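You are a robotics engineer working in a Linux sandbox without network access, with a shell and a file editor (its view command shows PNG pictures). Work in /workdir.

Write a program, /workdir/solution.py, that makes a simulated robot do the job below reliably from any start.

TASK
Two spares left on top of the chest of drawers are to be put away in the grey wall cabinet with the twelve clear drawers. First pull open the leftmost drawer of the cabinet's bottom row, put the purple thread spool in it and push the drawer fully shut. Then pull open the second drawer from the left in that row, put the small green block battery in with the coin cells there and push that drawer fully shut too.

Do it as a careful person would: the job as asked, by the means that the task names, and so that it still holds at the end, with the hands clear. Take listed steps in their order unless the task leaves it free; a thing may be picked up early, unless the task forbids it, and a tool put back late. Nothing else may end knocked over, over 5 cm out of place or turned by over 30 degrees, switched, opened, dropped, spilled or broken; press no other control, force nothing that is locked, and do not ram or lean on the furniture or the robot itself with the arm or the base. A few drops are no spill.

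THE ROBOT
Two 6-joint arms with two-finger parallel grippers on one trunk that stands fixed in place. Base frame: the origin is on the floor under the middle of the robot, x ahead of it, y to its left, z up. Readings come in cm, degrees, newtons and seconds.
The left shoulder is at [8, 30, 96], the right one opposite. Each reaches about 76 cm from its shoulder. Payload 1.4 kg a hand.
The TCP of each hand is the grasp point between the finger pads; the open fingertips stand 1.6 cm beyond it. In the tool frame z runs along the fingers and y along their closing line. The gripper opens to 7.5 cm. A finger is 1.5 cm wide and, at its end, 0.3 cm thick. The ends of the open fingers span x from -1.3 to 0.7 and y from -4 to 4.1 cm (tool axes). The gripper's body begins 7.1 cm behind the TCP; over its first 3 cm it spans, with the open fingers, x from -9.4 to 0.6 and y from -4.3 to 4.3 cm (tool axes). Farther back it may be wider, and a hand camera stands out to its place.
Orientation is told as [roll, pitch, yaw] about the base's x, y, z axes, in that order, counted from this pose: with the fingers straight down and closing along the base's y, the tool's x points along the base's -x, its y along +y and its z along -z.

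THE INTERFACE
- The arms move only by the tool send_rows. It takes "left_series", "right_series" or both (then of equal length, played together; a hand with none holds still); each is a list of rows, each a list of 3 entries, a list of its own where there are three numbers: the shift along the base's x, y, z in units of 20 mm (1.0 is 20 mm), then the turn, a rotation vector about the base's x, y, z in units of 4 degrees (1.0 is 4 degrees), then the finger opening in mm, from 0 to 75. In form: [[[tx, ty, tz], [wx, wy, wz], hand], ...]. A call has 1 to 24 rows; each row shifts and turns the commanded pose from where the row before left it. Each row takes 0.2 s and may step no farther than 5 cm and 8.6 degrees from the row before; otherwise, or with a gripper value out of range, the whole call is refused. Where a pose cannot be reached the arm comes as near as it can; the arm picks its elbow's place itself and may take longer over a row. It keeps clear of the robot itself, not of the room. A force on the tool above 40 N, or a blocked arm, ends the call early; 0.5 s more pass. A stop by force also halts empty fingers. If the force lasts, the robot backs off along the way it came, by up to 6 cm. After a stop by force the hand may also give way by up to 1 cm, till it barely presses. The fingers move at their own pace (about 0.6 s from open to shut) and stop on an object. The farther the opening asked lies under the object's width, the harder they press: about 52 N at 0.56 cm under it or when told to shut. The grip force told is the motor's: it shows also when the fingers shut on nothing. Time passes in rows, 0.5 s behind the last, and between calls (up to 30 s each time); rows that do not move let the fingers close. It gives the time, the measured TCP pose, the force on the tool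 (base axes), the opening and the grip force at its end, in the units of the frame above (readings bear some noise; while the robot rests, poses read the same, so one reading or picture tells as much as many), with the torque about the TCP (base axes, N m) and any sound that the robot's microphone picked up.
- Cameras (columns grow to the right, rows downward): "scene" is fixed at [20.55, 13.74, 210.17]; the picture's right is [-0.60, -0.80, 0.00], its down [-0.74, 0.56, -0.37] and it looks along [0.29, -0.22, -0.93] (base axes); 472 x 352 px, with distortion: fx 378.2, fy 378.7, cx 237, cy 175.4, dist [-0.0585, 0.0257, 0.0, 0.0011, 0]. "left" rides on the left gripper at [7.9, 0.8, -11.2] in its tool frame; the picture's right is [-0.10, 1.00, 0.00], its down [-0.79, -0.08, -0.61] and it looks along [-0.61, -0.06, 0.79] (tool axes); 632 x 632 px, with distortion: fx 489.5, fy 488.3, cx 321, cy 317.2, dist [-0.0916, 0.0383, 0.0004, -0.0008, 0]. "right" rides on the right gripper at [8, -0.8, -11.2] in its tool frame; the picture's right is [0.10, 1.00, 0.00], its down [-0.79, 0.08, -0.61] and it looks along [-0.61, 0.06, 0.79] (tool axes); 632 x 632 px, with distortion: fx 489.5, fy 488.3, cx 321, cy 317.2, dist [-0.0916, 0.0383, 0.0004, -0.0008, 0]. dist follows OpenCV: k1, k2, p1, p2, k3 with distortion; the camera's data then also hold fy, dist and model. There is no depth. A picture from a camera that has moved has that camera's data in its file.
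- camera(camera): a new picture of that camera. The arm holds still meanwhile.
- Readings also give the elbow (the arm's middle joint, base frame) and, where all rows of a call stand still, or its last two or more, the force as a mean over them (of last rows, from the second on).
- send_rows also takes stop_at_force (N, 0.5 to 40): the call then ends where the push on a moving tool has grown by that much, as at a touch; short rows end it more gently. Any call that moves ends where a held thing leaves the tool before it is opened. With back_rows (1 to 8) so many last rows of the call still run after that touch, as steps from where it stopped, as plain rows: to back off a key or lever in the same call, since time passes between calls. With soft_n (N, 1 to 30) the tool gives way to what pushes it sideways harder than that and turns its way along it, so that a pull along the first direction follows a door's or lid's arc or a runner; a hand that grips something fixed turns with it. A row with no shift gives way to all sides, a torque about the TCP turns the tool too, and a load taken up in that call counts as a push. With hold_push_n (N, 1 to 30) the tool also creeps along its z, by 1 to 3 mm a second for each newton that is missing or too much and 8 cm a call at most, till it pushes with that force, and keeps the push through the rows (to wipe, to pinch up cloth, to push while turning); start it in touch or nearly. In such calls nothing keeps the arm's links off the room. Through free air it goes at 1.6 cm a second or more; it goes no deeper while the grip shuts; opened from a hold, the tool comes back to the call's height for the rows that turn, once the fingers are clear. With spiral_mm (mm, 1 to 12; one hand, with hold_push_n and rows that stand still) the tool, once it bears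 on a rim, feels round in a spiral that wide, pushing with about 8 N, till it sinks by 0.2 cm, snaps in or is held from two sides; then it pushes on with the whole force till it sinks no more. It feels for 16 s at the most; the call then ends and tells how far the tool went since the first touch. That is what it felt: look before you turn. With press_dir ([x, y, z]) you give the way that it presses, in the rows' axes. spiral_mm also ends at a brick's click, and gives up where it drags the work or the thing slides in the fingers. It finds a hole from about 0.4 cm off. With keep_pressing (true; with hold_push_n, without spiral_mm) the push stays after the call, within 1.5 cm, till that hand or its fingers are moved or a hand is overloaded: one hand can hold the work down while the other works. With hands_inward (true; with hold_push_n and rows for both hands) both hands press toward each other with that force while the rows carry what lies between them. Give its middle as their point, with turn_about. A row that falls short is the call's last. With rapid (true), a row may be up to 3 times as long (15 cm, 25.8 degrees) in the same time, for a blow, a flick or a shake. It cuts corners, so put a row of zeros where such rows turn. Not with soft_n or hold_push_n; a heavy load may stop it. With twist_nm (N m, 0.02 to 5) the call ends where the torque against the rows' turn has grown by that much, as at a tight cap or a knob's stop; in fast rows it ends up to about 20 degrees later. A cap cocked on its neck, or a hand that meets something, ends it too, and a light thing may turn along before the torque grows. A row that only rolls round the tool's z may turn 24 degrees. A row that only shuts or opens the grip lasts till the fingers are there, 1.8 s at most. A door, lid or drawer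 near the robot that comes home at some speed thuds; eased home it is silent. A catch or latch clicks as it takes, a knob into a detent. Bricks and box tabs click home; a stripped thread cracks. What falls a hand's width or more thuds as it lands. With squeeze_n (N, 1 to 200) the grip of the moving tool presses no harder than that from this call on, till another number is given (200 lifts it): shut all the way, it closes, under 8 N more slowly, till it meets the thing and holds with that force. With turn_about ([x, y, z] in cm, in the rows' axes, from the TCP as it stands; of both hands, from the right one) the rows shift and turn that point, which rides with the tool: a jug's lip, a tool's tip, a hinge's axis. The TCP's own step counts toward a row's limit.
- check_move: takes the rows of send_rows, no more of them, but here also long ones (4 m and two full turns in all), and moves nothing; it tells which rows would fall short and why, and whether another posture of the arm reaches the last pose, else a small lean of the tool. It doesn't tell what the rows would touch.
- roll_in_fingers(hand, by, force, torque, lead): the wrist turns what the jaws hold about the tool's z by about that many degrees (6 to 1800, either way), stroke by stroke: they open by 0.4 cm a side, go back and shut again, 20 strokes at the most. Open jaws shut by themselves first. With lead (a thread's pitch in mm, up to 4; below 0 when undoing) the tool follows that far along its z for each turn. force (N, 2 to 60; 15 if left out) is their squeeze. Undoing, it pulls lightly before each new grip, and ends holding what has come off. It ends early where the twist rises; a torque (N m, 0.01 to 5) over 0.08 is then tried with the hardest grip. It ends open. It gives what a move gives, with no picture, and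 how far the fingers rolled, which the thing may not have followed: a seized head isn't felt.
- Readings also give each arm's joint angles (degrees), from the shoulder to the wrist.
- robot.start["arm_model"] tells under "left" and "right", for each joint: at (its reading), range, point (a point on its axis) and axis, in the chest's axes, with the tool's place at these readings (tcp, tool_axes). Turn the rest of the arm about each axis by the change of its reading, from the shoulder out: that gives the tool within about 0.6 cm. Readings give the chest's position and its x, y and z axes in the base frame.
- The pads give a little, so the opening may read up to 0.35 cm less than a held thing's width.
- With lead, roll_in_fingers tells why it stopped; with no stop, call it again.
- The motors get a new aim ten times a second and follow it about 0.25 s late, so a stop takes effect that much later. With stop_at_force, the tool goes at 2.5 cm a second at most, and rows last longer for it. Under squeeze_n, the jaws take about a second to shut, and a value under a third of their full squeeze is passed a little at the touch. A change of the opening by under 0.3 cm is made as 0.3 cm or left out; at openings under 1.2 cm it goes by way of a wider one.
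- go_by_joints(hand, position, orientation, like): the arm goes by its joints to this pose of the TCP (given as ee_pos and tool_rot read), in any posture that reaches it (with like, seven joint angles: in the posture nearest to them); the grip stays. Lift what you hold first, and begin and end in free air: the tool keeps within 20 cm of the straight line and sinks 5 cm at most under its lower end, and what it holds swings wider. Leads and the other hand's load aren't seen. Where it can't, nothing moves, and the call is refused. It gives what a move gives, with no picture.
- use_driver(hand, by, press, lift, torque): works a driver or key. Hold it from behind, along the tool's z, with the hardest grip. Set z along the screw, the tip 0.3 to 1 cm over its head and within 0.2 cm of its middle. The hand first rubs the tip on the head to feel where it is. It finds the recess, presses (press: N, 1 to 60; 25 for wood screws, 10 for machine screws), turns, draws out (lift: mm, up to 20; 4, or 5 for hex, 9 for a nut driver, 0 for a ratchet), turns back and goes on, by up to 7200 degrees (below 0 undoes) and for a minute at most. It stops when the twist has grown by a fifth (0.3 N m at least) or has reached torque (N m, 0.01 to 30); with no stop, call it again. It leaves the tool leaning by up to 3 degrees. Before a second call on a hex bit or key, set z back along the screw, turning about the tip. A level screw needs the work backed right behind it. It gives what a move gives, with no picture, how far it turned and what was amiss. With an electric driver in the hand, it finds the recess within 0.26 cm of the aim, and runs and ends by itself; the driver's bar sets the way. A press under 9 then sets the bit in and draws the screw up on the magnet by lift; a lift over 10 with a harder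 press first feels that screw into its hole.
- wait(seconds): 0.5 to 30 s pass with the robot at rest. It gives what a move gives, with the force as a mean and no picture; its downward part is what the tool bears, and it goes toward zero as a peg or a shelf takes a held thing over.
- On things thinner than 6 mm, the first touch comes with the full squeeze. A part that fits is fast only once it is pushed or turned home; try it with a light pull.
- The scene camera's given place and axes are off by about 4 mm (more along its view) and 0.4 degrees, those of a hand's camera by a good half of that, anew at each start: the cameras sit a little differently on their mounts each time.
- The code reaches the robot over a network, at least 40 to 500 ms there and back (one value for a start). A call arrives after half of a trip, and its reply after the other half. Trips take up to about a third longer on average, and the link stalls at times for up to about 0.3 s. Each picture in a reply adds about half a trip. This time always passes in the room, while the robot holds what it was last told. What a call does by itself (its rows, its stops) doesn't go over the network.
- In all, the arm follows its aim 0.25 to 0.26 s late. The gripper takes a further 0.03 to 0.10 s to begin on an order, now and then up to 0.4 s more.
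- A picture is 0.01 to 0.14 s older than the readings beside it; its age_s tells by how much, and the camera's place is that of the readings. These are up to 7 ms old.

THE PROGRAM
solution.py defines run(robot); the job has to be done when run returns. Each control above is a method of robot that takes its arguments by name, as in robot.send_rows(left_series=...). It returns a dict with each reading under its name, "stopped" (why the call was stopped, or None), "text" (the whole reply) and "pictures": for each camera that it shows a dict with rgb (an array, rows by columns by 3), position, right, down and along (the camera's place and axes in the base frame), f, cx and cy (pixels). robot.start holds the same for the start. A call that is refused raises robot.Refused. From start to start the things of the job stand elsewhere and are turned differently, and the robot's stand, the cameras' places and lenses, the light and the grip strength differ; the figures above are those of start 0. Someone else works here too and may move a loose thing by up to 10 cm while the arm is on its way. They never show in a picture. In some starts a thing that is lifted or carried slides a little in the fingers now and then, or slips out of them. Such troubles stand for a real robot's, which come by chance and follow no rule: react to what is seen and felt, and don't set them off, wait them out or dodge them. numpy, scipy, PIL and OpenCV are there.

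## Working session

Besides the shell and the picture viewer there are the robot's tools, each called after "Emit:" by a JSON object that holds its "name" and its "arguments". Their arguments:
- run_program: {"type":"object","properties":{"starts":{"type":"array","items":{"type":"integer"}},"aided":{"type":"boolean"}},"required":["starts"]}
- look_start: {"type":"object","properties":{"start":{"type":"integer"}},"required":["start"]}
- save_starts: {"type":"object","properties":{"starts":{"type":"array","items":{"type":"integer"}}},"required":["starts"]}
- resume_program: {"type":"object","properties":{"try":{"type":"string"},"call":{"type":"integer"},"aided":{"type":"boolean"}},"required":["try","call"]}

Start 0 reads:
t: 0.0
left_ee_pos: [39.74, 30.2, 88.56]
left_tool_rot: [0.4, -0.2, -0.1]
left_ft_force: [-0.4, 0.2, 0.3]
left_torque: [0.02, -0.01, 0.01]
left_finger_gap: 7.5
left_grasp_force: 0.1
left_joint angles: [-0.1, 26.6, 0.0, 93.3, 60.0, 90.4, -0.2]
left_elbow: [19.8, 30.02, 119.59]
right_ee_pos: [30.7, -30.18, 88.45]
right_tool_rot: [-0.2, -0.3, 0.1]
right_ft_force: [0.5, -0.3, -0.1]
right_torque: [-0.04, -0.01, -0.02]
right_finger_gap: 7.5
right_grasp_force: 0.2
right_joint angles: [-0.2, 8.0, 0.0, 118.3, 53.5, 90.2, -0.3]
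right_elbow: [11.7, -30.0, 122.1]
chest position: [0.01, -0.0, 96.0]
chest axes: [[1.0, 0.0, 0.0], [0.0, 1.0, 0.0], [0.0, 0.0, 1.0]]
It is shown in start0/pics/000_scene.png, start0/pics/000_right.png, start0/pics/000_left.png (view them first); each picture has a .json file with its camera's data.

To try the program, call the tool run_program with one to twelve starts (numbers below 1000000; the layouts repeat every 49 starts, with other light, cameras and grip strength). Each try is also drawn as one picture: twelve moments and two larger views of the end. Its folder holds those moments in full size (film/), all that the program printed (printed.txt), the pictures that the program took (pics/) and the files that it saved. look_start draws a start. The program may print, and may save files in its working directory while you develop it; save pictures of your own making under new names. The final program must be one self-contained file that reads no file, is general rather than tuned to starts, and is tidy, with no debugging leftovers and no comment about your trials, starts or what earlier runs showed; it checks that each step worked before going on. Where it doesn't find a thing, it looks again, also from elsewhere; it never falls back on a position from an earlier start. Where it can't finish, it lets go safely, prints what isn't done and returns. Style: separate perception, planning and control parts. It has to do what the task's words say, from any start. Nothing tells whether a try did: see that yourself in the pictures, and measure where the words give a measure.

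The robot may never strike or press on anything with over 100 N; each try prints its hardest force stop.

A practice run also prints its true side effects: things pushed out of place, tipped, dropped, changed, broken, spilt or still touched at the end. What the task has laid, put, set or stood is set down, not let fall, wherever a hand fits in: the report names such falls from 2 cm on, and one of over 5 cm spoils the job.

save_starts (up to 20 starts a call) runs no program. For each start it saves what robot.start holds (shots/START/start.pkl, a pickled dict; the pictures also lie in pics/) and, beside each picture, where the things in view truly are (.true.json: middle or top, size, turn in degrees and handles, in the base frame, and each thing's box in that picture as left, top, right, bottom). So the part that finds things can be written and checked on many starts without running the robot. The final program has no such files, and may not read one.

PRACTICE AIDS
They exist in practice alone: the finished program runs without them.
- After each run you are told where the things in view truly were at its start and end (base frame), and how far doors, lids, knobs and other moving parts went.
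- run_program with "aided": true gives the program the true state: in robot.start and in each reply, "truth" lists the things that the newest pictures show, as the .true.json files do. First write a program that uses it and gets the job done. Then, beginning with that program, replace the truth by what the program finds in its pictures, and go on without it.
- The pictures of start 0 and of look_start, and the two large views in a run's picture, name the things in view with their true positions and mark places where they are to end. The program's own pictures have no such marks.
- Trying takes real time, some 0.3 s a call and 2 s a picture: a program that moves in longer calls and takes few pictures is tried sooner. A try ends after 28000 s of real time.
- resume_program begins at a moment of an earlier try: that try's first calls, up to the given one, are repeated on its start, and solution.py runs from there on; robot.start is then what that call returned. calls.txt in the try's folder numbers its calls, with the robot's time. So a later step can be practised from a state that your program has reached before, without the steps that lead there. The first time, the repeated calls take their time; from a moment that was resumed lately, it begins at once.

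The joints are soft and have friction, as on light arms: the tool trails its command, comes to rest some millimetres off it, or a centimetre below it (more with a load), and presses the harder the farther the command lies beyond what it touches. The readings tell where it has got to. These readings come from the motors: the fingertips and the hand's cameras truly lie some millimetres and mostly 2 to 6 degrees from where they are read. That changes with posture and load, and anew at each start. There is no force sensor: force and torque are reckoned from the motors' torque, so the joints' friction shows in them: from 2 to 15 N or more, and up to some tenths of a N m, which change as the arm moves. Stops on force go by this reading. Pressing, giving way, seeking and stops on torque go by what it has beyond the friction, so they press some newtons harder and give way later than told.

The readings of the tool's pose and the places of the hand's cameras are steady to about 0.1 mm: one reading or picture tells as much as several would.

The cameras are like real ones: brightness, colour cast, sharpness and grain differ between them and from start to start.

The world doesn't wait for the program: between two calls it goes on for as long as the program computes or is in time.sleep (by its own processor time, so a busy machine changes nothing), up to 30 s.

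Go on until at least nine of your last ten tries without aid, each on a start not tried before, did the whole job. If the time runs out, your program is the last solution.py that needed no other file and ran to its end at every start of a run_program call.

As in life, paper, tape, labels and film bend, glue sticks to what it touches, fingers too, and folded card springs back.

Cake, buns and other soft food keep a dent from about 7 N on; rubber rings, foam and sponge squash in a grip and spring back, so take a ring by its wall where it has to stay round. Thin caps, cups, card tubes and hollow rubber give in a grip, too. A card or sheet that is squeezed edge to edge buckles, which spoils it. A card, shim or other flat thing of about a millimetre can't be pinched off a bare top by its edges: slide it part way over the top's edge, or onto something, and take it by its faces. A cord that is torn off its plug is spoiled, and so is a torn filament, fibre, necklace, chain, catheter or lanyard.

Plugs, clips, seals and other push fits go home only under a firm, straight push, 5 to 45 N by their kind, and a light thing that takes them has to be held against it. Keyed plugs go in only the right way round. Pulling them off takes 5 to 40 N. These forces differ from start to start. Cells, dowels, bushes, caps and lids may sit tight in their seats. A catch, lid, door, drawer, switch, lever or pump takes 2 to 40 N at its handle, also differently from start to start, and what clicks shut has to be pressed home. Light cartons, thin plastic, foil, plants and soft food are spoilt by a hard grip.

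```bash
cd /workdir; ls -laR . | head -50; cat start0/pics/*.json; nproc; python3 -c "import cv2, scipy, numpy; print(cv2.__version__, scipy.__version__, numpy.__version__)"; pip list 2>/dev/null
```

```text
.:
total 16
drwxr-xr-x  4 agent agent 4096 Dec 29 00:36 .
drwxr-xr-x 22 root  root  4096 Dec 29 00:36 ..
drwxr-xr-x  2 agent agent 4096 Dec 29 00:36 pics
drwxr-xr-x  3 agent agent 4096 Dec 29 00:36 start0

./pics:
total 8
drwxr-xr-x 2 agent agent 4096 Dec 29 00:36 .
drwxr-xr-x 4 agent agent 4096 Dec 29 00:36 ..

./start0:
total 12
drwxr-xr-x 3 agent agent 4096 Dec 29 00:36 .
drwxr-xr-x 4 agent agent 4096 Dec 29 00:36 ..
drwxr-xr-x 2 agent agent 4096 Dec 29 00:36 pics

./start0/pics:
total 1324
drwxr-xr-x 2 agent agent   4096 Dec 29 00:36 .
drwxr-xr-x 3 agent agent   4096 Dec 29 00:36 ..
-rw-r--r-- 1 agent agent    275 Jan  1  1970 000_left.json
-rw-r--r-- 1 agent agent 492160 Jan  1  1970 000_left.png
-rw-r--r-- 1 agent agent    272 Jan  1  1970 000_right.json
-rw-r--r-- 1 agent agent 558028 Jan  1  1970 000_right.png
-rw-r--r-- 1 agent agent    272 Jan  1  1970 000_scene.json
-rw-r--r-- 1 agent agent 275704 Jan  1  1970 000_scene.png
{"position": [31.75, 30.88, 99.68], "right": [0.0975, 0.9952, 0.0061], "down": [0.7857, -0.0807, 0.6132], "along": [0.6108, -0.0551, -0.7899], "f": 489.5, "cx": 321.0, "cy": 317.2, "fy": 488.3, "dist": [-0.0916, 0.0383, 0.0004, -0.0008, 0], "model": "radial", "age_s": 0.046}{"position": [22.73, -30.99, 99.61], "right": [-0.1, 0.995, -0.0046], "down": [0.7842, 0.0817, 0.6151], "along": [0.6123, 0.0579, -0.7884], "f": 489.5, "cx": 321.0, "cy": 317.2, "fy": 488.3, "dist": [-0.0916, 0.0383, 0.0004, -0.0008, 0], "model": "radial", "age_s": 0.034}{"position": [20.55, 13.74, 210.17], "right": [-0.6015, -0.7989, 0.0], "down": [-0.7435, 0.5598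, -0.3659], "along": [0.2923, -0.2201, -0.9306], "f": 378.2, "cx": 237.0, "cy": 175.4, "fy": 378.7, "dist": [-0.0585, 0.0257, 0.0, 0.0011, 0], "model": "radial", "age_s": 0.024}2
4.12.0 1.16.1 2.3.5
```

View /workdir/start0/pics/000_scene.png

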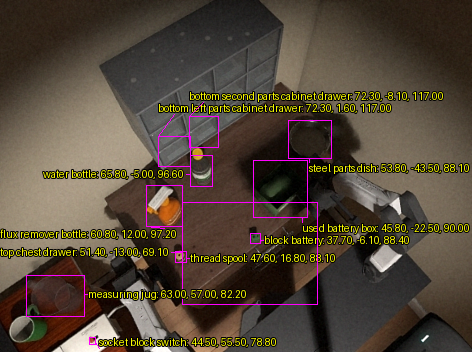

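View /workdir/start0/pics/000_left.png

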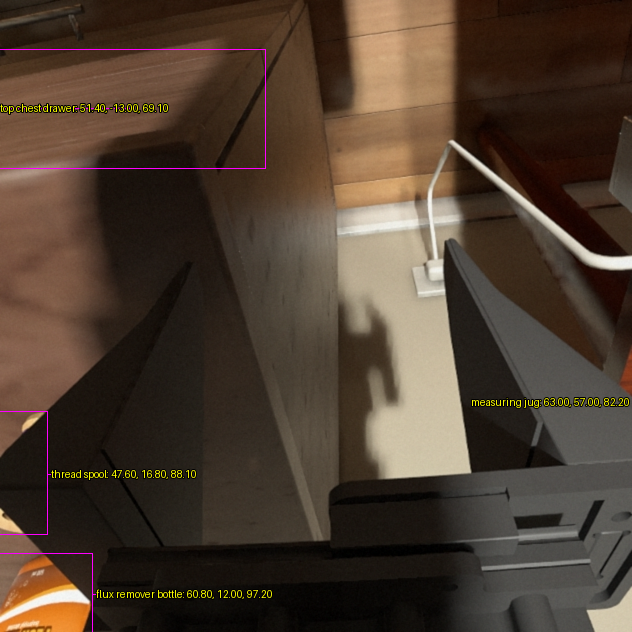

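View /workdir/start0/pics/000_right.png

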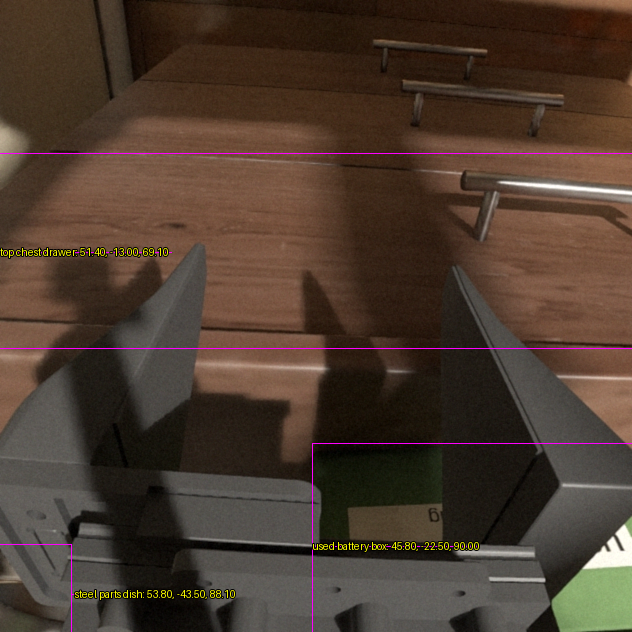

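Emit:
{"name": "save_starts", "arguments": {"starts": [0,1,2,3,4,5,6,7,8,9,10,11,12,13,14,15,16,17,18,19]}}

```text
shots/0: start.pkl, pics/000_scene.true.json, pics/000_right.true.json, pics/000_left.true.json
shots/1: start.pkl, pics/000_scene.true.json, pics/000_right.true.json, pics/000_left.true.json
shots/2: start.pkl, pics/000_scene.true.json, pics/000_right.true.json, pics/000_left.true.json
shots/3: start.pkl, pics/000_scene.true.json, pics/000_right.true.json, pics/000_left.true.json
shots/4: start.pkl, pics/000_scene.true.json, pics/000_right.true.json, pics/000_left.true.json
shots/5: start.pkl, pics/000_scene.true.json, pics/000_right.true.json, pics/000_left.true.json
shots/6: start.pkl, pics/000_scene.true.json, pics/000_right.true.json, pics/000_left.true.json
shots/7: start.pkl, pics/000_scene.true.json, pics/000_right.true.json, pics/000_left.true.json
shots/8: start.pkl, pics/000_scene.true.json, pics/000_right.true.json, pics/000_left.true.json
shots/9: start.pkl, pics/000_scene.true.json, pics/000_right.true.json, pics/000_left.true.json
shots/10: start.pkl, pics/000_scene.true.json, pics/000_right.true.json, pics/000_left.true.json
shots/11: start.pkl, pics/000_scene.true.json, pics/000_right.true.json, pics/000_left.true.json
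shots/12: start.pkl, pics/000_scene.true.json, pics/000_right.true.json, pics/000_left.true.json
shots/13: start.pkl, pics/000_scene.true.json, pics/000_right.true.json, pics/000_left.true.json
shots/14: start.pkl, pics/000_scene.true.json, pics/000_right.true.json, pics/000_left.true.json
shots/15: start.pkl, pics/000_scene.true.json, pics/000_right.true.json, pics/000_left.true.json
shots/16: start.pkl, pics/000_scene.true.json, pics/000_right.true.json, pics/000_left.true.json
shots/17: start.pkl, pics/000_scene.true.json, pics/000_right.true.json, pics/000_left.true.json
shots/18: start.pkl, pics/000_scene.true.json, pics/000_right.true.json, pics/000_left.true.json
shots/19: start.pkl, pics/000_scene.true.json, pics/000_right.true.json, pics/000_left.true.json
```

Emit:
{"name": "look_start", "arguments": {"start": 1}}

```text
t: 0.0
left_ee_pos: [39.86, 29.76, 88.59]
left_tool_rot: [-0.3, -0.4, -0.5]
left_ft_force: [0.5, 0.1, 0.0]
left_torque: [-0.01, 0.03, 0.03]
left_finger_gap: 7.51
left_grasp_force: 0.1
left_joint angles: [0.3, 26.6, 0.0, 93.1, 59.9, 89.7, -0.3]
left_elbow: [19.8, 29.91, 119.6]
right_ee_pos: [30.87, -29.83, 88.49]
right_tool_rot: [0.5, -0.7, 0.4]
right_ft_force: [0.3, 0.4, 0.5]
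right_torque: [0.01, -0.01, -0.02]
right_finger_gap: 7.51
right_grasp_force: 0.0
right_joint angles: [0.1, 7.9, 0.0, 118.2, 53.2, 89.5, -0.3]
right_elbow: [11.61, -30.0, 122.09]
chest position: [0.0, -0.01, 95.99]
chest axes: [[1.0, 0.0, 0.0], [0.0, 1.0, 0.0], [0.0, 0.0, 1.0]]
pictures: runs/002_start1/pics/000_scene.png, runs/002_start1/pics/000_right.png, runs/002_start1/pics/000_left.png
```

```bash
cd /workdir; for c in scene left right; do cat shots/0/pics/000_$c.true.json; echo; done; python3 -c "
import pickle
s=pickle.load(open('shots/0/start.pkl','rb'))
for k,v in s.items():
    if k=='pictures':
        for c,p in v.items(): print(c,{a:(b if a!='rgb' else b.shape) for a,b in p.items()})
    else: print(repr(k),repr(v))
"; ls shots/0/pics
```

```text
{"time_s": 0.0, "things": [{"name": "bottom left parts cabinet drawer", "centre": [72.3, 1.6, 117.0], "handles": [[64.0, 1.6, 118.6]], "moves": "slides", "axis": [-1.0, 0.0, 0.0], "now": 0.0, "shut_open": [0.0, 12.5], "box": [158, 136, 190, 166]}, {"name": "thread spool", "centre": [47.6, 16.8, 88.1], "size": [2.8, 2.8, 4.3], "yaw": -54.0, "tilt": 0, "foot_top_z": [86.0, 90.3], "box": [175, 251, 186, 262]}, {"name": "bottom second parts cabinet drawer", "centre": [72.3, -8.1, 117.0], "handles": [[64.0, -8.1, 118.6]], "moves": "slides", "axis": [-1.0, 0.0, 0.0], "now": 0.0, "shut_open": [0.0, 12.5], "box": [189, 116, 218, 147]}, {"name": "block battery", "centre": [37.7, -6.1, 88.4], "size": [2.6, 1.8, 4.8], "yaw": 68.0, "tilt": 0, "foot_top_z": [86.0, 90.8], "box": [250, 233, 260, 243]}, {"name": "used battery box", "centre": [45.8, -22.5, 90.0], "size": [14.0, 11.0, 8.0], "yaw": -84.0, "tilt": 0, "foot_top_z": [86.0, 94.0], "box": [253, 160, 307, 217]}, {"name": "steel parts dish", "centre": [53.8, -43.5, 88.1],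 "size": [15.0, 14.6, 4.2], "yaw": -90.0, "tilt": 0, "foot_top_z": [86.0, 90.2], "box": [288, 120, 331, 158]}, {"name": "socket block switch", "centre": [44.5, 55.5, 78.8], "handles": [[44.5, 55.5, 78.9]], "moves": "slides", "axis": [0.0, -1.0, 0.0], "now": 0.0, "shut_open": [0.0, 1.2], "box": [89, 337, 95, 344]}, {"name": "flux remover bottle", "centre": [60.8, 12.0, 97.2], "size": [9.9, 5.2, 22.5], "yaw": -70.0, "tilt": 0, "foot_top_z": [86.0, 108.5], "box": [146, 185, 182, 226]}, {"name": "top chest drawer", "centre": [51.4, -13.0, 69.1], "handles": [[33.2, -13.0, 72.3]], "moves": "slides", "axis": [-1.0, 0.0, 0.0], "now": 0.0, "shut_open": [0.0, 34.3], "box": [182, 202, 317, 304]}, {"name": "measuring jug", "centre": [63.0, 57.0, 82.2], "size": [17.3, 12.0, 14.5], "yaw": 30.0, "tilt": 0, "foot_top_z": [75.0, 89.5], "handles": [[70.0, 61.0, 83.0]], "box": [26, 275, 84, 316]}, {"name": "water bottle", "centre": [65.8, -5.0, 96.6], "size": [6.4, 6.4, 21.3], "yaw": -90.0, "tilt": 0, "foot_top_z": [86.0, 107.3], "box": [190, 155, 212, 186]}]}
{"time_s": 0.0, "things": [{"name": "bottom left parts cabinet drawer", "centre": [72.3, 1.6, 117.0], "handles": [[64.0, 1.6, 118.6]], "moves": "slides", "axis": [-1.0, 0.0, 0.0], "now": 0.0, "shut_open": [0.0, 12.5]}, {"name": "thread spool", "centre": [47.6, 16.8, 88.1], "size": [2.8, 2.8, 4.3], "yaw": -54.0, "tilt": 0, "foot_top_z": [86.0, 90.3], "box": [-6, 411, 47, 534]}, {"name": "bottom second parts cabinet drawer", "centre": [72.3, -8.1, 117.0], "handles": [[64.0, -8.1, 118.6]], "moves": "slides", "axis": [-1.0, 0.0, 0.0], "now": 0.0, "shut_open": [0.0, 12.5]}, {"name": "block battery", "centre": [37.7, -6.1, 88.4], "size": [2.6, 1.8, 4.8], "yaw": 68.0, "tilt": 0, "foot_top_z": [86.0, 90.8]}, {"name": "used battery box", "centre":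 [45.8, -22.5, 90.0], "size": [14.0, 11.0, 8.0], "yaw": -84.0, "tilt": 0, "foot_top_z": [86.0, 94.0]}, {"name": "steel parts dish", "centre": [53.8, -43.5, 88.1], "size": [15.0, 14.6, 4.2], "yaw": -90.0, "tilt": 0, "foot_top_z": [86.0, 90.2]}, {"name": "socket block switch", "centre": [44.5, 55.5, 78.8], "handles": [[44.5, 55.5, 78.9]], "moves": "slides", "axis": [0.0, -1.0, 0.0], "now": 0.0, "shut_open": [0.0, 1.2]}, {"name": "flux remover bottle", "centre": [60.8, 12.0, 97.2], "size": [9.9, 5.2, 22.5], "yaw": -70.0, "tilt": 0, "foot_top_z": [86.0, 108.5], "box": [-3, 553, 92, 641]}, {"name": "top chest drawer", "centre": [51.4, -13.0, 69.1], "handles": [[33.2, -13.0, 72.3]], "moves": "slides", "axis": [-1.0, 0.0, 0.0], "now": 0.0, "shut_open": [0.0, 34.3], "box": [-5, 49, 265, 168]}, {"name": "measuring jug", "centre": [63.0, 57.0, 82.2], "size": [17.3, 12.0, 14.5], "yaw": 30.0, "tilt": 0, "foot_top_z": [75.0, 89.5], "handles": [[70.0, 61.0, 83.0]], "box": [642, 395, 647, 414]}, {"name": "water bottle", "centre": [65.8, -5.0, 96.6], "size": [6.4, 6.4, 21.3], "yaw": -90.0, "tilt": 0, "foot_top_z": [86.0, 107.3]}]}
{"time_s": 0.0, "things": [{"name": "bottom left parts cabinet drawer", "centre": [72.3, 1.6, 117.0], "handles": [[64.0, 1.6, 118.6]], "moves": "slides", "axis": [-1.0, 0.0, 0.0], "now": 0.0, "shut_open": [0.0, 12.5]}, {"name": "thread spool", "centre": [47.6, 16.8, 88.1], "size": [2.8, 2.8, 4.3], "yaw": -54.0, "tilt": 0, "foot_top_z": [86.0, 90.3]}, {"name": "bottom second parts cabinet drawer", "centre": [72.3, -8.1, 117.0], "handles": [[64.0, -8.1, 118.6]], "moves": "slides", "axis": [-1.0, 0.0, 0.0], "now": 0.0, "shut_open": [0.0, 12.5]}, {"name": "block battery", "centre": [37.7, -6.1, 88.4], "size": [2.6, 1.8, 4.8], "yaw": 68.0, "tilt": 0, "foot_top_z":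 [86.0, 90.8]}, {"name": "used battery box", "centre": [45.8, -22.5, 90.0], "size": [14.0, 11.0, 8.0], "yaw": -84.0, "tilt": 0, "foot_top_z": [86.0, 94.0], "box": [312, 443, 647, 644]}, {"name": "steel parts dish", "centre": [53.8, -43.5, 88.1], "size": [15.0, 14.6, 4.2], "yaw": -90.0, "tilt": 0, "foot_top_z": [86.0, 90.2], "box": [-4, 544, 71, 640]}, {"name": "socket block switch", "centre": [44.5, 55.5, 78.8], "handles": [[44.5, 55.5, 78.9]], "moves": "slides", "axis": [0.0, -1.0, 0.0], "now": 0.0, "shut_open": [0.0, 1.2]}, {"name": "flux remover bottle", "centre": [60.8, 12.0, 97.2], "size": [9.9, 5.2, 22.5], "yaw": -70.0, "tilt": 0, "foot_top_z": [86.0, 108.5]}, {"name": "top chest drawer", "centre": [51.4, -13.0, 69.1], "handles": [[33.2, -13.0, 72.3]], "moves": "slides", "axis": [-1.0, 0.0, 0.0], "now": 0.0, "shut_open": [0.0, 34.3], "box": [-7, 153, 648, 348]}, {"name": "measuring jug", "centre": [63.0, 57.0, 82.2], "size": [17.3, 12.0, 14.5], "yaw": 30.0, "tilt": 0, "foot_top_z": [75.0, 89.5], "handles": [[70.0, 61.0, 83.0]]}, {"name": "water bottle", "centre": [65.8, -5.0, 96.6], "size": [6.4, 6.4, 21.3], "yaw": -90.0, "tilt": 0, "foot_top_z": [86.0, 107.3]}]}
'stopped' None
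'text' 't: 0.0\nleft_ee_pos: [39.74, 30.2, 88.56]\nleft_tool_rot: [0.4, -0.2, -0.1]\nleft_ft_force: [-0.4, 0.2, 0.3]\nleft_torque: [0.02, -0.01, 0.01]\nleft_finger_gap: 7.5\nleft_grasp_force: 0.1\nleft_joint angles: [-0.1, 26.6, 0.0, 93.3, 60.0, 90.4, -0.2]\nleft_elbow: [19.8, 30.02, 119.59]\nright_ee_pos: [30.7, -30.18, 88.45]\nright_tool_rot: [-0.2, -0.3, 0.1]\nright_ft_force: [0.5, -0.3, -0.1]\nright_torque: [-0.04, -0.01, -0.02]\nright_finger_gap: 7.5\nright_grasp_force: 0.2\nright_joint angles: [-0.2, 8.0, 0.0, 118.3, 53.5, 90.2, -0.3]\nright_elbow: [11.7, -30.0, 122.1]\nchest position: [0.01, -0.0, 96.0]\nchest axes: [[1.0, 0.0, 0.0], [0.0, 1.0, 0.0], [0.0, 0.0, 1.0]]'
't' 0.0
'left_ee_pos' [39.74, 30.2, 88.56]
'left_tool_rot' [0.4, -0.2, -0.1]
'left_ft_force' [-0.4, 0.2, 0.3]
'left_torque' [0.02, -0.01, 0.01]
'left_finger_gap' 7.5
'left_grasp_force' 0.1
'left_joint angles' [-0.1, 26.6, 0.0, 93.3, 60.0, 90.4, -0.2]
'left_elbow' [19.8, 30.02, 119.59]
'right_ee_pos' [30.7, -30.18, 88.45]
'right_tool_rot' [-0.2, -0.3, 0.1]
'right_ft_force' [0.5, -0.3, -0.1]
'right_torque' [-0.04, -0.01, -0.02]
'right_finger_gap' 7.5
'right_grasp_force' 0.2
'right_joint angles' [-0.2, 8.0, 0.0, 118.3, 53.5, 90.2, -0.3]
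'right_elbow' [11.7, -30.0, 122.1]
'chest position' [0.01, -0.0, 96.0]
'chest axes' [[1.0, 0.0, 0.0], [0.0, 1.0, 0.0], [0.0, 0.0, 1.0]]
scene {'position': array([ 20.55,  13.74, 210.17]), 'right': array([-0.6015, -0.7989,  0.    ]), 'down': array([-0.7435,  0.5598, -0.3659]), 'along': array([ 0.2923, -0.2201, -0.9306]), 'f': 378.2, 'cx': 237.0, 'cy': 175.4, 'fy': 378.7, 'dist': array([-0.0585,  0.0257,  0.    ,  0.0011,  0.    ]), 'model': 'radial', 'age_s': 0.024, 'rgb': (352, 472, 3)}
right {'position': array([ 22.73, -30.99,  99.61]), 'right': array([-0.1   ,  0.995 , -0.0046]), 'down': array([0.7842, 0.0817, 0.6151]), 'along': array([ 0.6123,  0.0579, -0.7884]), 'f': 489.5, 'cx': 321.0, 'cy': 317.2, 'fy': 488.3, 'dist': array([-0.0916,  0.0383,  0.0004, -0.0008,  0.    ]), 'model': 'radial', 'age_s': 0.034, 'rgb': (632, 632, 3)}
left {'position': array([31.75, 30.88, 99.68]), 'right': array([0.0975, 0.9952, 0.0061]), 'down': array([ 0.7857, -0.0807,  0.6132]), 'along': array([ 0.6108, -0.0551, -0.7899]), 'f': 489.5, 'cx': 321.0, 'cy': 317.2, 'fy': 488.3, 'dist': array([-0.0916,  0.0383,  0.0004, -0.0008,  0.    ]), 'model': 'radial', 'age_s': 0.046, 'rgb': (632, 632, 3)}
'arm_model' {'left': {'at': [-0.12, 26.6, 0.0, 93.26, 59.96, 90.35, -0.23], 'range': [[-148.0, 173.0], [-88.0, 118.0], [0.0, 0.0], [2.0, 175.0], [-88.0, 88.0], [2.0, 178.0], [-118.0, 118.0]], 'point': [[6.0, 30.0, -4.09], [8.0, 30.0, 0.0], [8.0, 30.0, 0.0], [19.82, 30.03, 23.61], [44.06, 30.08, 16.61], [48.03, 30.09, 9.22], [44.09, 30.1, 5.68]], 'axis': [[0.0, 0.0, -1.0], [-0.0021, 1.0, 0.0], [0.0, 0.0, 0.0], [-0.0021, 1.0, 0.0], [-0.0021, 1.0, 0.0], [1.0, 0.0021, 0.0032], [-0.0032, -0.0061, 1.0]], 'slides': [False, False, False, False, False, False, False], 'tcp': [39.73, 30.19, -7.43], 'tool_axes':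 [[-1.0, 0.0018, -0.0032], [0.0018, 1.0, 0.0061], [0.0032, 0.0061, -1.0]]}, 'right': {'at': [-0.24, 7.95, 0.0, 118.29, 53.47, 90.22, -0.31], 'range': [[-148.0, 173.0], [-88.0, 118.0], [0.0, 0.0], [2.0, 175.0], [-88.0, 88.0], [2.0, 178.0], [-118.0, 118.0]], 'point': [[6.0, -30.0, -4.09], [8.0, -30.01, 0.0], [8.0, -30.01, 0.0], [11.65, -30.02, 26.15], [34.96, -30.12, 16.5], [38.95, -30.14, 9.12], [35.01, -30.13, 5.57]], 'axis': [[0.0, 0.0, 1.0], [0.0041, 1.0, 0.0], [0.0, 0.0, 0.0], [0.0041, 1.0, 0.0], [0.0041, 1.0, 0.0], [-1.0, 0.0041, -0.0049], [0.0048, -0.0039, -1.0]], 'slides': [False, False, False, False, False, False, False], 'tcp': [30.68, -30.19, -7.55], 'tool_axes': [[-1.0, -0.0014, -0.0048], [-0.0013, 1.0, -0.0039], [0.0048, -0.0039, -1.0]]}}
000_left.json
000_left.png
000_left.true.json
000_right.json
000_right.png
000_right.true.json
000_scene.json
000_scene.png
000_scene.true.json
```

Emit:
{"name": "save_starts", "arguments": {"starts": [20,21,22,23,24,25,26,27,28,29,30,31,32,33,34,35,36,37,38,39]}}

```text
shots/20: start.pkl, pics/000_scene.true.json, pics/000_right.true.json, pics/000_left.true.json
shots/21: start.pkl, pics/000_scene.true.json, pics/000_right.true.json, pics/000_left.true.json
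shots/22: start.pkl, pics/000_scene.true.json, pics/000_right.true.json, pics/000_left.true.json
shots/23: start.pkl, pics/000_scene.true.json, pics/000_right.true.json, pics/000_left.true.json
shots/24: start.pkl, pics/000_scene.true.json, pics/000_right.true.json, pics/000_left.true.json
shots/25: start.pkl, pics/000_scene.true.json, pics/000_right.true.json, pics/000_left.true.json
shots/26: start.pkl, pics/000_scene.true.json, pics/000_right.true.json, pics/000_left.true.json
shots/27: start.pkl, pics/000_scene.true.json, pics/000_right.true.json, pics/000_left.true.json
shots/28: start.pkl, pics/000_scene.true.json, pics/000_right.true.json, pics/000_left.true.json
shots/29: start.pkl, pics/000_scene.true.json, pics/000_right.true.json, pics/000_left.true.json
shots/30: start.pkl, pics/000_scene.true.json, pics/000_right.true.json, pics/000_left.true.json
shots/31: start.pkl, pics/000_scene.true.json, pics/000_right.true.json, pics/000_left.true.json
shots/32: start.pkl, pics/000_scene.true.json, pics/000_right.true.json, pics/000_left.true.json
shots/33: start.pkl, pics/000_scene.true.json, pics/000_right.true.json, pics/000_left.true.json
shots/34: start.pkl, pics/000_scene.true.json, pics/000_right.true.json, pics/000_left.true.json
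shots/35: start.pkl, pics/000_scene.true.json, pics/000_right.true.json, pics/000_left.true.json
shots/36: start.pkl, pics/000_scene.true.json, pics/000_right.true.json, pics/000_left.true.json
shots/37: start.pkl, pics/000_scene.true.json, pics/000_right.true.json, pics/000_left.true.json
shots/38: start.pkl, pics/000_scene.true.json, pics/000_right.true.json, pics/000_left.true.json
shots/39: start.pkl, pics/000_scene.true.json, pics/000_right.true.json, pics/000_left.true.json
```

```bash
cd /workdir; mkdir -p dev; cat > dev/tab.py <<'E'
import json,pickle
names=set()
for s in range(40):
    T=json.load(open(f'shots/{s}/pics/000_scene.true.json'))['things']
    st=pickle.load(open(f'shots/{s}/start.pkl','rb'))
    d={t['name']:t for t in T}
    names|=set(d)
    g=lambda n:d.get(n,{})
    a=g('bottom left parts cabinet drawer');b=g('bottom second parts cabinet drawer');sp=g('thread spool');ba=g('block battery')
    print(s,'H1',a.get('handles'),a.get('axis'),a.get('shut_open'),'H2',b.get('handles'),'sp',sp.get('centre'),sp.get('size'),sp.get('tilt'),'bat',ba.get('centre'),ba.get('size'),ba.get('yaw'),ba.get('tilt'))
    print('     L',st['left_ee_pos'],'R',st['right_ee_pos'],'chest',st['chest position'],'cam',st['pictures']['scene']['position'],st['pictures']['scene']['f'],st['pictures']['scene']['rgb'].shape)
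print(names)
E
python3 dev/tab.py
python3 - <<'E'
import pickle,cv2,numpy as np
for k in range(3):
    ims=[]
    for s in range(k*12,k*12+12):
        st=pickle.load(open(f'/workdir/shots/{s}/start.pkl','rb'))
        im=cv2.resize(st['pictures']['scene']['rgb'][...,::-1],(472,352)).copy()
        cv2.putText(im,str(s),(5,20),0,0.7,(0,255,255),2)
        ims.append(im)
    cv2.imwrite(f'/workdir/dev/m{k}.png',np.vstack([np.hstack(ims[i*4:i*4+4]) for i in range(3)]))
E
```

```text
0 H1 [[64.0, 1.6, 118.6]] [-1.0, 0.0, 0.0] [0.0, 12.5] H2 [[64.0, -8.1, 118.6]] sp [47.6, 16.8, 88.1] [2.8, 2.8, 4.3] 0 bat [37.7, -6.1, 88.4] [2.6, 1.8, 4.8] 68.0 0
     L [39.74, 30.2, 88.56] R [30.7, -30.18, 88.45] chest [0.01, -0.0, 96.0] cam [ 20.55  13.74 210.17] 378.2 (352, 472, 3)
1 H1 [[64.0, 1.6, 118.6]] [-1.0, 0.0, 0.0] [0.0, 12.5] H2 [[64.0, -8.1, 118.6]] sp [49.7, 21.8, 88.1] [2.8, 2.8, 4.3] 0 bat [43.2, -3.7, 88.4] [2.6, 1.8, 4.8] 54.0 0
     L [39.86, 29.76, 88.59] R [30.87, -29.83, 88.49] chest [0.0, -0.01, 95.99] cam [ 25.81   7.63 212.33] 422.0 (352, 472, 3)
2 H1 [[64.0, -3.4, 118.6]] [-1.0, 0.0, 0.0] [0.0, 12.5] H2 [[64.0, -13.1, 118.6]] sp [44.8, 1.3, 88.1] [2.8, 2.8, 4.3] 0 bat [39.7, -9.3, 88.4] [2.6, 1.8, 4.8] 178.0 0
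     L [39.82, 30.06, 88.57] R [30.52, -30.06, 88.42] chest [-0.0, 0.01, 96.0] cam [ -4.21  69.37 215.46] 398.9 (352, 472, 3)
3 H1 [[64.0, 1.6, 118.6]] [-1.0, 0.0, 0.0] [0.0, 12.5] H2 [[64.0, -8.1, 118.6]] sp [56.6, 2.9, 88.1] [2.8, 2.8, 4.3] 0 bat [49.2, -0.2, 88.4] [2.6, 1.8, 4.8] 16.0 0
     L [39.62, 29.72, 88.8] R [30.71, -30.01, 88.44] chest [-0.01, 0.0, 96.01] cam [ 16.25  53.01 191.31] 297.3 (352, 472, 3)
4 H1 [[59.0, -3.4, 118.6]] [-1.0, 0.0, 0.0] [0.0, 12.5] H2 [[59.0, -13.1, 118.6]] sp [37.1, 15.6, 88.1] [2.8, 2.8, 4.3] 0 bat [35.4, -9.8, 88.4] [2.6, 1.8, 4.8] 6.0 0
     L [39.83, 30.03, 88.79] R [49.86, -30.27, 88.78] chest [-0.01, 0.0, 96.01] cam [ -3.91 -51.03 174.88] 330.1 (352, 472, 3)
5 H1 [[64.0, 6.5, 118.6]] [-1.0, 0.0, 0.0] [0.0, 12.5] H2 [[64.0, -3.2, 118.6]] sp [41.3, 17.7, 88.1] [2.8, 2.8, 4.3] 0 bat [41.4, 3.2, 88.4] [2.6, 1.8, 4.8] 152.0 0
     L [39.65, 29.73, 88.47] R [30.68, -29.99, 88.46] chest [0.01, -0.01, 96.0] cam [ 17.98 -44.57 198.  ] 440.1 (352, 472, 3)
6 H1 [[64.0, 1.6, 118.6]] [-1.0, 0.0, 0.0] [0.0, 12.5] H2 [[64.0, -8.1, 118.6]] sp [46.4, 17.6, 88.1] [2.8, 2.8, 4.3] 0 bat [49.3, -5.5, 88.4] [2.6, 1.8, 4.8] 18.0 0
     L [39.72, 29.92, 88.63] R [37.86, -40.92, 88.57] chest [0.01, 0.0, 96.02] cam [ 16.99 -48.61 198.97] 440.1 (352, 472, 3)
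7 H1 [[64.0, 1.6, 118.6]] [-1.0, 0.0, 0.0] [0.0, 12.5] H2 [[64.0, -8.1, 118.6]] sp [45.4, 15.6, 88.1] [2.8, 2.8, 4.3] 0 bat [47.6, -1.2, 88.4] [2.6, 1.8, 4.8] -2.0 0
     L [39.67, 30.08, 88.58] R [37.69, -41.05, 88.6] chest [0.0, 0.01, 96.0] cam [ 11.7   96.11 193.27] 382.6 (352, 472, 3)
8 H1 [[64.0, 11.6, 118.6]] [-1.0, 0.0, 0.0] [0.0, 12.5] H2 [[64.0, 1.9, 118.6]] sp [52.7, 27.3, 88.1] [2.8, 2.8, 4.3] 0 bat [38.9, 8.7, 88.4] [2.6, 1.8, 4.8] 141.0 0
     L [39.4, 30.07, 89.1] R [39.74, -29.74, 88.53] chest [-0.01, -0.01, 96.01] cam [ 43.09  63.09 187.67] 329.7 (352, 472, 3)
9 H1 [[64.0, 1.6, 118.6]] [-1.0, 0.0, 0.0] [0.0, 12.5] H2 [[64.0, -8.1, 118.6]] sp [45.7, 19.4, 88.1] [2.8, 2.8, 4.3] 0 bat [46.7, -4.5, 88.4] [2.6, 1.8, 4.8] -26.0 0
     L [39.84, 29.75, 88.91] R [37.78, -40.88, 88.69] chest [-0.03, -0.0, 96.01] cam [ 23.55  40.94 200.06] 356.8 (352, 472, 3)
10 H1 [[64.0, 1.6, 118.6]] [-1.0, 0.0, 0.0] [0.0, 12.5] H2 [[64.0, -8.1, 118.6]] sp [40.9, 4.1, 88.1] [2.8, 2.8, 4.3] 0 bat [45.3, -3.5, 88.4] [2.6, 1.8, 4.8] 56.0 0
     L [39.9, 30.14, 88.75] R [37.82, -41.02, 88.6] chest [-0.0, -0.02, 95.98] cam [ 38.18  64.45 185.84] 393.3 (352, 472, 3)
11 H1 [[64.0, 11.6, 118.6]] [-1.0, 0.0, 0.0] [0.0, 12.5] H2 [[64.0, 1.9, 118.6]] sp [50.0, 8.9, 88.1] [2.8, 2.8, 4.3] 0 bat [39.6, 3.7, 88.4] [2.6, 1.8, 4.8] 105.0 0
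     L [39.71, 30.22, 88.6] R [39.5, -29.94, 88.56] chest [0.0, 0.0, 96.02] cam [ 25.    57.78 187.37] 303.9 (352, 472, 3)
12 H1 [[59.0, 1.6, 118.6]] [-1.0, 0.0, 0.0] [0.0, 12.5] H2 [[59.0, -8.1, 118.6]] sp [45.8, -1.1, 88.1] [2.8, 2.8, 4.3] 0 bat [40.7, -5.1, 88.4] [2.6, 1.8, 4.8] 52.0 0
     L [39.77, 29.96, 88.55] R [29.19, -37.81, 88.42] chest [-0.02, 0.0, 95.98] cam [ 13.48 -49.88 198.83] 295.8 (352, 472, 3)
13 H1 [[64.0, -3.4, 118.6]] [-1.0, 0.0, 0.0] [0.0, 12.5] H2 [[64.0, -13.1, 118.6]] sp [44.6, -2.3, 88.1] [2.8, 2.8, 4.3] 0 bat [49.5, -11.5, 88.4] [2.6, 1.8, 4.8] -108.0 0
     L [39.71, 30.05, 88.84] R [49.78, -29.96, 88.76] chest [-0.01, 0.0, 95.98] cam [ -1.97 -57.47 219.94] 440.1 (352, 472, 3)
14 H1 [[59.0, -3.4, 118.6]] [-1.0, 0.0, 0.0] [0.0, 12.5] H2 [[59.0, -13.1, 118.6]] sp [44.4, 12.4, 88.1] [2.8, 2.8, 4.3] 0 bat [38.9, -9.8, 88.4] [2.6, 1.8, 4.8] 15.0 0
     L [39.77, 30.1, 88.9] R [49.74, -30.02, 88.83] chest [0.01, -0.0, 96.0] cam [ 15.64  42.27 194.4 ] 351.9 (352, 472, 3)
15 H1 [[64.0, 11.6, 118.6]] [-1.0, 0.0, 0.0] [0.0, 12.5] H2 [[64.0, 1.9, 118.6]] sp [48.9, 19.7, 88.1] [2.8, 2.8, 4.3] 0 bat [38.9, 7.7, 88.4] [2.6, 1.8, 4.8] 12.0 0
     L [39.7, 30.05, 88.59] R [39.74, -29.87, 88.51] chest [0.0, -0.0, 95.99] cam [ 48.97  -7.58 213.16] 440.1 (352, 472, 3)
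16 H1 [[64.0, 6.5, 118.6]] [-1.0, 0.0, 0.0] [0.0, 12.5] H2 [[64.0, -3.2, 118.6]] sp [48.0, 23.3, 88.1] [2.8, 2.8, 4.3] 0 bat [41.1, 1.9, 88.4] [2.6, 1.8, 4.8] -11.0 0
     L [39.8, 30.05, 88.63] R [39.73, -29.96, 88.51] chest [-0.01, 0.01, 96.0] cam [ 26.6   -3.67 209.42] 437.7 (352, 472, 3)
17 H1 [[64.0, 1.6, 118.6]] [-1.0, 0.0, 0.0] [0.0, 12.5] H2 [[64.0, -8.1, 118.6]] sp [42.1, 14.0, 88.1] [2.8, 2.8, 4.3] 0 bat [46.6, -6.4, 88.4] [2.6, 1.8, 4.8] 175.0 0
     L [39.75, 29.96, 88.56] R [30.7, -29.92, 88.43] chest [-0.0, -0.0, 96.0] cam [ 31.63 110.55 187.07] 440.1 (352, 472, 3)
18 H1 [[64.0, 11.6, 118.6]] [-1.0, 0.0, 0.0] [0.0, 12.5] H2 [[64.0, 1.9, 118.6]] sp [48.6, 18.0, 88.1] [2.8, 2.8, 4.3] 0 bat [38.0, 6.9, 88.4] [2.6, 1.8, 4.8] -158.0 0
     L [39.71, 30.08, 88.65] R [39.87, -30.0, 88.53] chest [-0.0, 0.0, 96.01] cam [  0.96  40.18 185.21] 349.3 (352, 472, 3)
19 H1 [[64.0, 11.6, 118.6]] [-1.0, 0.0, 0.0] [0.0, 12.5] H2 [[64.0, 1.9, 118.6]] sp [48.6, 20.6, 88.1] [2.8, 2.8, 4.3] 0 bat [36.7, 9.0, 88.4] [2.6, 1.8, 4.8] -97.0 0
     L [39.85, 30.09, 88.65] R [39.46, -30.01, 88.58] chest [-0.01, 0.0, 96.0] cam [ 10.12  33.47 195.4 ] 375.9 (352, 472, 3)
20 H1 [[64.0, 1.6, 118.6]] [-1.0, 0.0, 0.0] [0.0, 12.5] H2 [[64.0, -8.1, 118.6]] sp [45.7, 23.2, 88.1] [2.8, 2.8, 4.3] 0 bat [44.7, -1.2, 88.4] [2.6, 1.8, 4.8] -86.0 0
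     L [39.81, 29.98, 88.55] R [30.69, -30.07, 88.42] chest [-0.01, 0.01, 96.0] cam [ 16.53 -42.7  198.41] 440.1 (352, 472, 3)
21 H1 [[64.0, 11.6, 118.6]] [-1.0, 0.0, 0.0] [0.0, 12.5] H2 [[64.0, 1.9, 118.6]] sp [42.1, 11.0, 88.1] [2.8, 2.8, 4.3] 0 bat [36.8, 8.7, 88.4] [2.6, 1.8, 4.8] -117.0 0
     L [39.69, 30.09, 88.59] R [39.74, -30.01, 88.52] chest [0.01, -0.0, 96.01] cam [ 24.05  -2.92 208.65] 439.4 (352, 472, 3)
22 H1 [[64.0, 1.6, 118.6]] [-1.0, 0.0, 0.0] [0.0, 12.5] H2 [[64.0, -8.1, 118.6]] sp [43.8, 12.1, 88.1] [2.8, 2.8, 4.3] 0 bat [46.3, -0.5, 88.4] [2.6, 1.8, 4.8] -82.0 0
     L [39.8, 29.92, 88.49] R [30.27, -29.98, 88.41] chest [-0.01, -0.01, 96.0] cam [ 40.75  55.82 198.15] 401.2 (352, 472, 3)
23 H1 [[64.0, 1.6, 118.6]] [-1.0, 0.0, 0.0] [0.0, 12.5] H2 [[64.0, -8.1, 118.6]] sp [50.6, 17.9, 88.1] [2.8, 2.8, 4.3] 0 bat [40.5, -4.7, 88.4] [2.6, 1.8, 4.8] -62.0 0
     L [39.65, 29.73, 88.48] R [37.84, -40.95, 88.5] chest [-0.01, 0.01, 96.0] cam [ 14.42  49.26 189.94] 290.0 (352, 472, 3)
24 H1 [[64.0, 1.6, 118.6]] [-1.0, 0.0, 0.0] [0.0, 12.5] H2 [[64.0, -8.1, 118.6]] sp [47.6, 12.5, 88.1] [2.8, 2.8, 4.3] 0 bat [49.6, -3.3, 88.4] [2.6, 1.8, 4.8] 21.0 0
     L [39.88, 30.29, 88.39] R [30.66, -30.26, 88.41] chest [0.0, 0.0, 96.0] cam [ 67.04  77.31 176.48] 372.2 (352, 472, 3)
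25 H1 [[64.0, 1.6, 118.6]] [-1.0, 0.0, 0.0] [0.0, 12.5] H2 [[64.0, -8.1, 118.6]] sp [45.7, -1.8, 88.1] [2.8, 2.8, 4.3] 0 bat [40.4, -1.9, 88.4] [2.6, 1.8, 4.8] -137.0 0
     L [39.29, 29.94, 89.13] R [37.83, -40.84, 88.56] chest [-0.02, -0.02, 96.0] cam [ 50.87  60.64 191.24] 440.1 (352, 472, 3)
26 H1 [[64.0, 1.6, 118.6]] [-1.0, 0.0, 0.0] [0.0, 12.5] H2 [[64.0, -8.1, 118.6]] sp [56.8, -2.5, 88.1] [2.8, 2.8, 4.3] 0 bat [40.1, -5.0, 88.4] [2.6, 1.8, 4.8] 33.0 0
     L [39.79, 29.78, 88.63] R [30.39, -29.8, 88.48] chest [-0.0, -0.02, 96.0] cam [ 18.23  58.64 187.9 ] 293.2 (352, 472, 3)
27 H1 [[64.0, 11.6, 118.6]] [-1.0, 0.0, 0.0] [0.0, 12.5] H2 [[64.0, 1.9, 118.6]] sp [47.7, 17.5, 88.1] [2.8, 2.8, 4.3] 0 bat [38.1, 9.0, 88.4] [2.6, 1.8, 4.8] -22.0 0
     L [39.44, 30.12, 88.74] R [39.92, -29.88, 88.5] chest [-0.01, -0.02, 96.01] cam [ -0.23  93.26 188.67] 393.2 (352, 472, 3)
28 H1 [[64.0, 6.5, 118.6]] [-1.0, 0.0, 0.0] [0.0, 12.5] H2 [[64.0, -3.2, 118.6]] sp [49.2, 19.6, 88.1] [2.8, 2.8, 4.3] 0 bat [47.9, 3.0, 88.4] [2.6, 1.8, 4.8] 1.0 0
     L [39.62, 29.84, 88.78] R [30.76, -29.91, 88.44] chest [-0.0, 0.0, 96.0] cam [ 20.16 -10.82 210.19] 361.4 (352, 472, 3)
29 H1 [[64.0, 11.6, 118.6]] [-1.0, 0.0, 0.0] [0.0, 12.5] H2 [[64.0, 1.9, 118.6]] sp [47.9, 7.2, 88.1] [2.8, 2.8, 4.3] 0 bat [37.3, 7.1, 88.4] [2.6, 1.8, 4.8] 33.0 0
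     L [39.5, 29.78, 89.1] R [30.33, -30.13, 88.43] chest [0.01, 0.01, 96.0] cam [ 39.61  -8.86 215.77] 440.1 (352, 472, 3)
30 H1 [[64.0, 1.6, 118.6]] [-1.0, 0.0, 0.0] [0.0, 12.5] H2 [[64.0, -8.1, 118.6]] sp [57.4, 0.0, 88.1] [2.8, 2.8, 4.3] 0 bat [45.5, -1.6, 88.4] [2.6, 1.8, 4.8] -40.0 0
     L [40.0, 29.89, 88.54] R [30.67, -29.85, 88.44] chest [-0.01, 0.01, 96.01] cam [ 18.11  50.3  194.42] 302.6 (352, 472, 3)
31 H1 [[64.0, 1.6, 118.6]] [-1.0, 0.0, 0.0] [0.0, 12.5] H2 [[64.0, -8.1, 118.6]] sp [38.0, 6.7, 88.1] [2.8, 2.8, 4.3] 0 bat [46.6, -3.7, 88.4] [2.6, 1.8, 4.8] -30.0 0
     L [39.37, 29.83, 88.92] R [37.76, -40.93, 88.51] chest [-0.0, -0.0, 96.01] cam [ 15.55  55.69 185.06] 282.6 (352, 472, 3)
32 H1 [[64.0, 1.6, 118.6]] [-1.0, 0.0, 0.0] [0.0, 12.5] H2 [[64.0, -8.1, 118.6]] sp [37.2, 8.6, 88.1] [2.8, 2.8, 4.3] 0 bat [47.6, -0.1, 88.4] [2.6, 1.8, 4.8] -102.0 0
     L [39.32, 29.77, 89.03] R [37.84, -40.82, 88.5] chest [-0.01, -0.0, 96.0] cam [ 36.76  82.37 217.27] 440.1 (352, 472, 3)
33 H1 [[59.0, -3.4, 118.6]] [-1.0, 0.0, 0.0] [0.0, 12.5] H2 [[59.0, -13.1, 118.6]] sp [46.3, 6.8, 88.1] [2.8, 2.8, 4.3] 0 bat [36.3, -9.6, 88.4] [2.6, 1.8, 4.8] -40.0 0
     L [39.72, 30.1, 89.14] R [49.97, -30.0, 89.08] chest [0.0, -0.01, 95.99] cam [ 16.24  53.35 186.73] 275.8 (352, 472, 3)
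34 H1 [[64.0, 1.6, 118.6]] [-1.0, 0.0, 0.0] [0.0, 12.5] H2 [[64.0, -8.1, 118.6]] sp [44.9, 5.8, 88.1] [2.8, 2.8, 4.3] 0 bat [40.3, -4.3, 88.4] [2.6, 1.8, 4.8] -143.0 0
     L [39.83, 29.74, 88.52] R [30.27, -30.04, 88.42] chest [0.0, -0.01, 96.01] cam [ 17.94  59.06 187.51] 292.7 (352, 472, 3)
35 H1 [[59.0, 6.5, 118.6]] [-1.0, 0.0, 0.0] [0.0, 12.5] H2 [[59.0, -3.2, 118.6]] sp [53.4, 7.6, 88.1] [2.8, 2.8, 4.3] 0 bat [41.4, 3.2, 88.4] [2.6, 1.8, 4.8] -133.0 0
     L [39.76, 30.15, 88.62] R [39.76, -29.87, 88.53] chest [-0.0, -0.02, 96.0] cam [ 16.02  60.84 180.58] 285.0 (352, 472, 3)
36 H1 [[64.0, 1.6, 118.6]] [-1.0, 0.0, 0.0] [0.0, 12.5] H2 [[64.0, -8.1, 118.6]] sp [37.8, 18.2, 88.1] [2.8, 2.8, 4.3] 0 bat [42.4, -4.5, 88.4] [2.6, 1.8, 4.8] 162.0 0
     L [39.91, 29.72, 88.51] R [30.68, -30.3, 88.45] chest [0.01, -0.0, 95.99] cam [ -6.16 114.54 232.35] 440.1 (352, 472, 3)
37 H1 [[64.0, 1.6, 118.6]] [-1.0, 0.0, 0.0] [0.0, 12.5] H2 [[64.0, -8.1, 118.6]] sp [51.0, 6.6, 88.1] [2.8, 2.8, 4.3] 0 bat [37.1, -6.2, 88.4] [2.6, 1.8, 4.8] -93.0 0
     L [39.81, 29.87, 88.52] R [30.54, -29.87, 88.41] chest [-0.03, 0.01, 96.01] cam [ 51.7   77.18 177.57] 385.9 (352, 472, 3)
38 H1 [[64.0, 1.6, 118.6]] [-1.0, 0.0, 0.0] [0.0, 12.5] H2 [[64.0, -8.1, 118.6]] sp [37.0, 13.1, 88.1] [2.8, 2.8, 4.3] 0 bat [38.7, -6.3, 88.4] [2.6, 1.8, 4.8] 117.0 0
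     L [39.61, 29.93, 88.53] R [29.33, -37.86, 88.47] chest [-0.01, -0.0, 96.01] cam [ 33.3  139.24 217.24] 440.1 (352, 472, 3)
39 H1 [[64.0, 1.6, 118.6]] [-1.0, 0.0, 0.0] [0.0, 12.5] H2 [[64.0, -8.1, 118.6]] sp [41.6, 14.6, 88.1] [2.8, 2.8, 4.3] 0 bat [44.5, -0.5, 88.4] [2.6, 1.8, 4.8] -179.0 0
     L [39.81, 29.74, 88.53] R [30.68, -30.25, 88.42] chest [-0.01, -0.0, 95.99] cam [ 19.49  96.2  202.39] 401.3 (352, 472, 3)
{'bottom third parts cabinet drawer', 'thread spool', 'used battery box', 'flux remover bottle trigger', 'steel parts dish', 'mug', 'water bottle', 'ultrasonic bath lid', 'ultrasonic bath cord', 'bottom left parts cabinet drawer inside', 'bath start button', 'flux remover bottle', 'measuring jug', 'sensor cover', 'block battery', 'top chest drawer', 'middle third parts cabinet drawer', 'middle right parts cabinet drawer', 'bottom second parts cabinet drawer inside', 'bottom right parts cabinet drawer', 'bottom second parts cabinet drawer', 'bottom left parts cabinet drawer', 'ultrasonic bath', 'socket block switch', 'lid', 'ultrasonic bath plug'}
```

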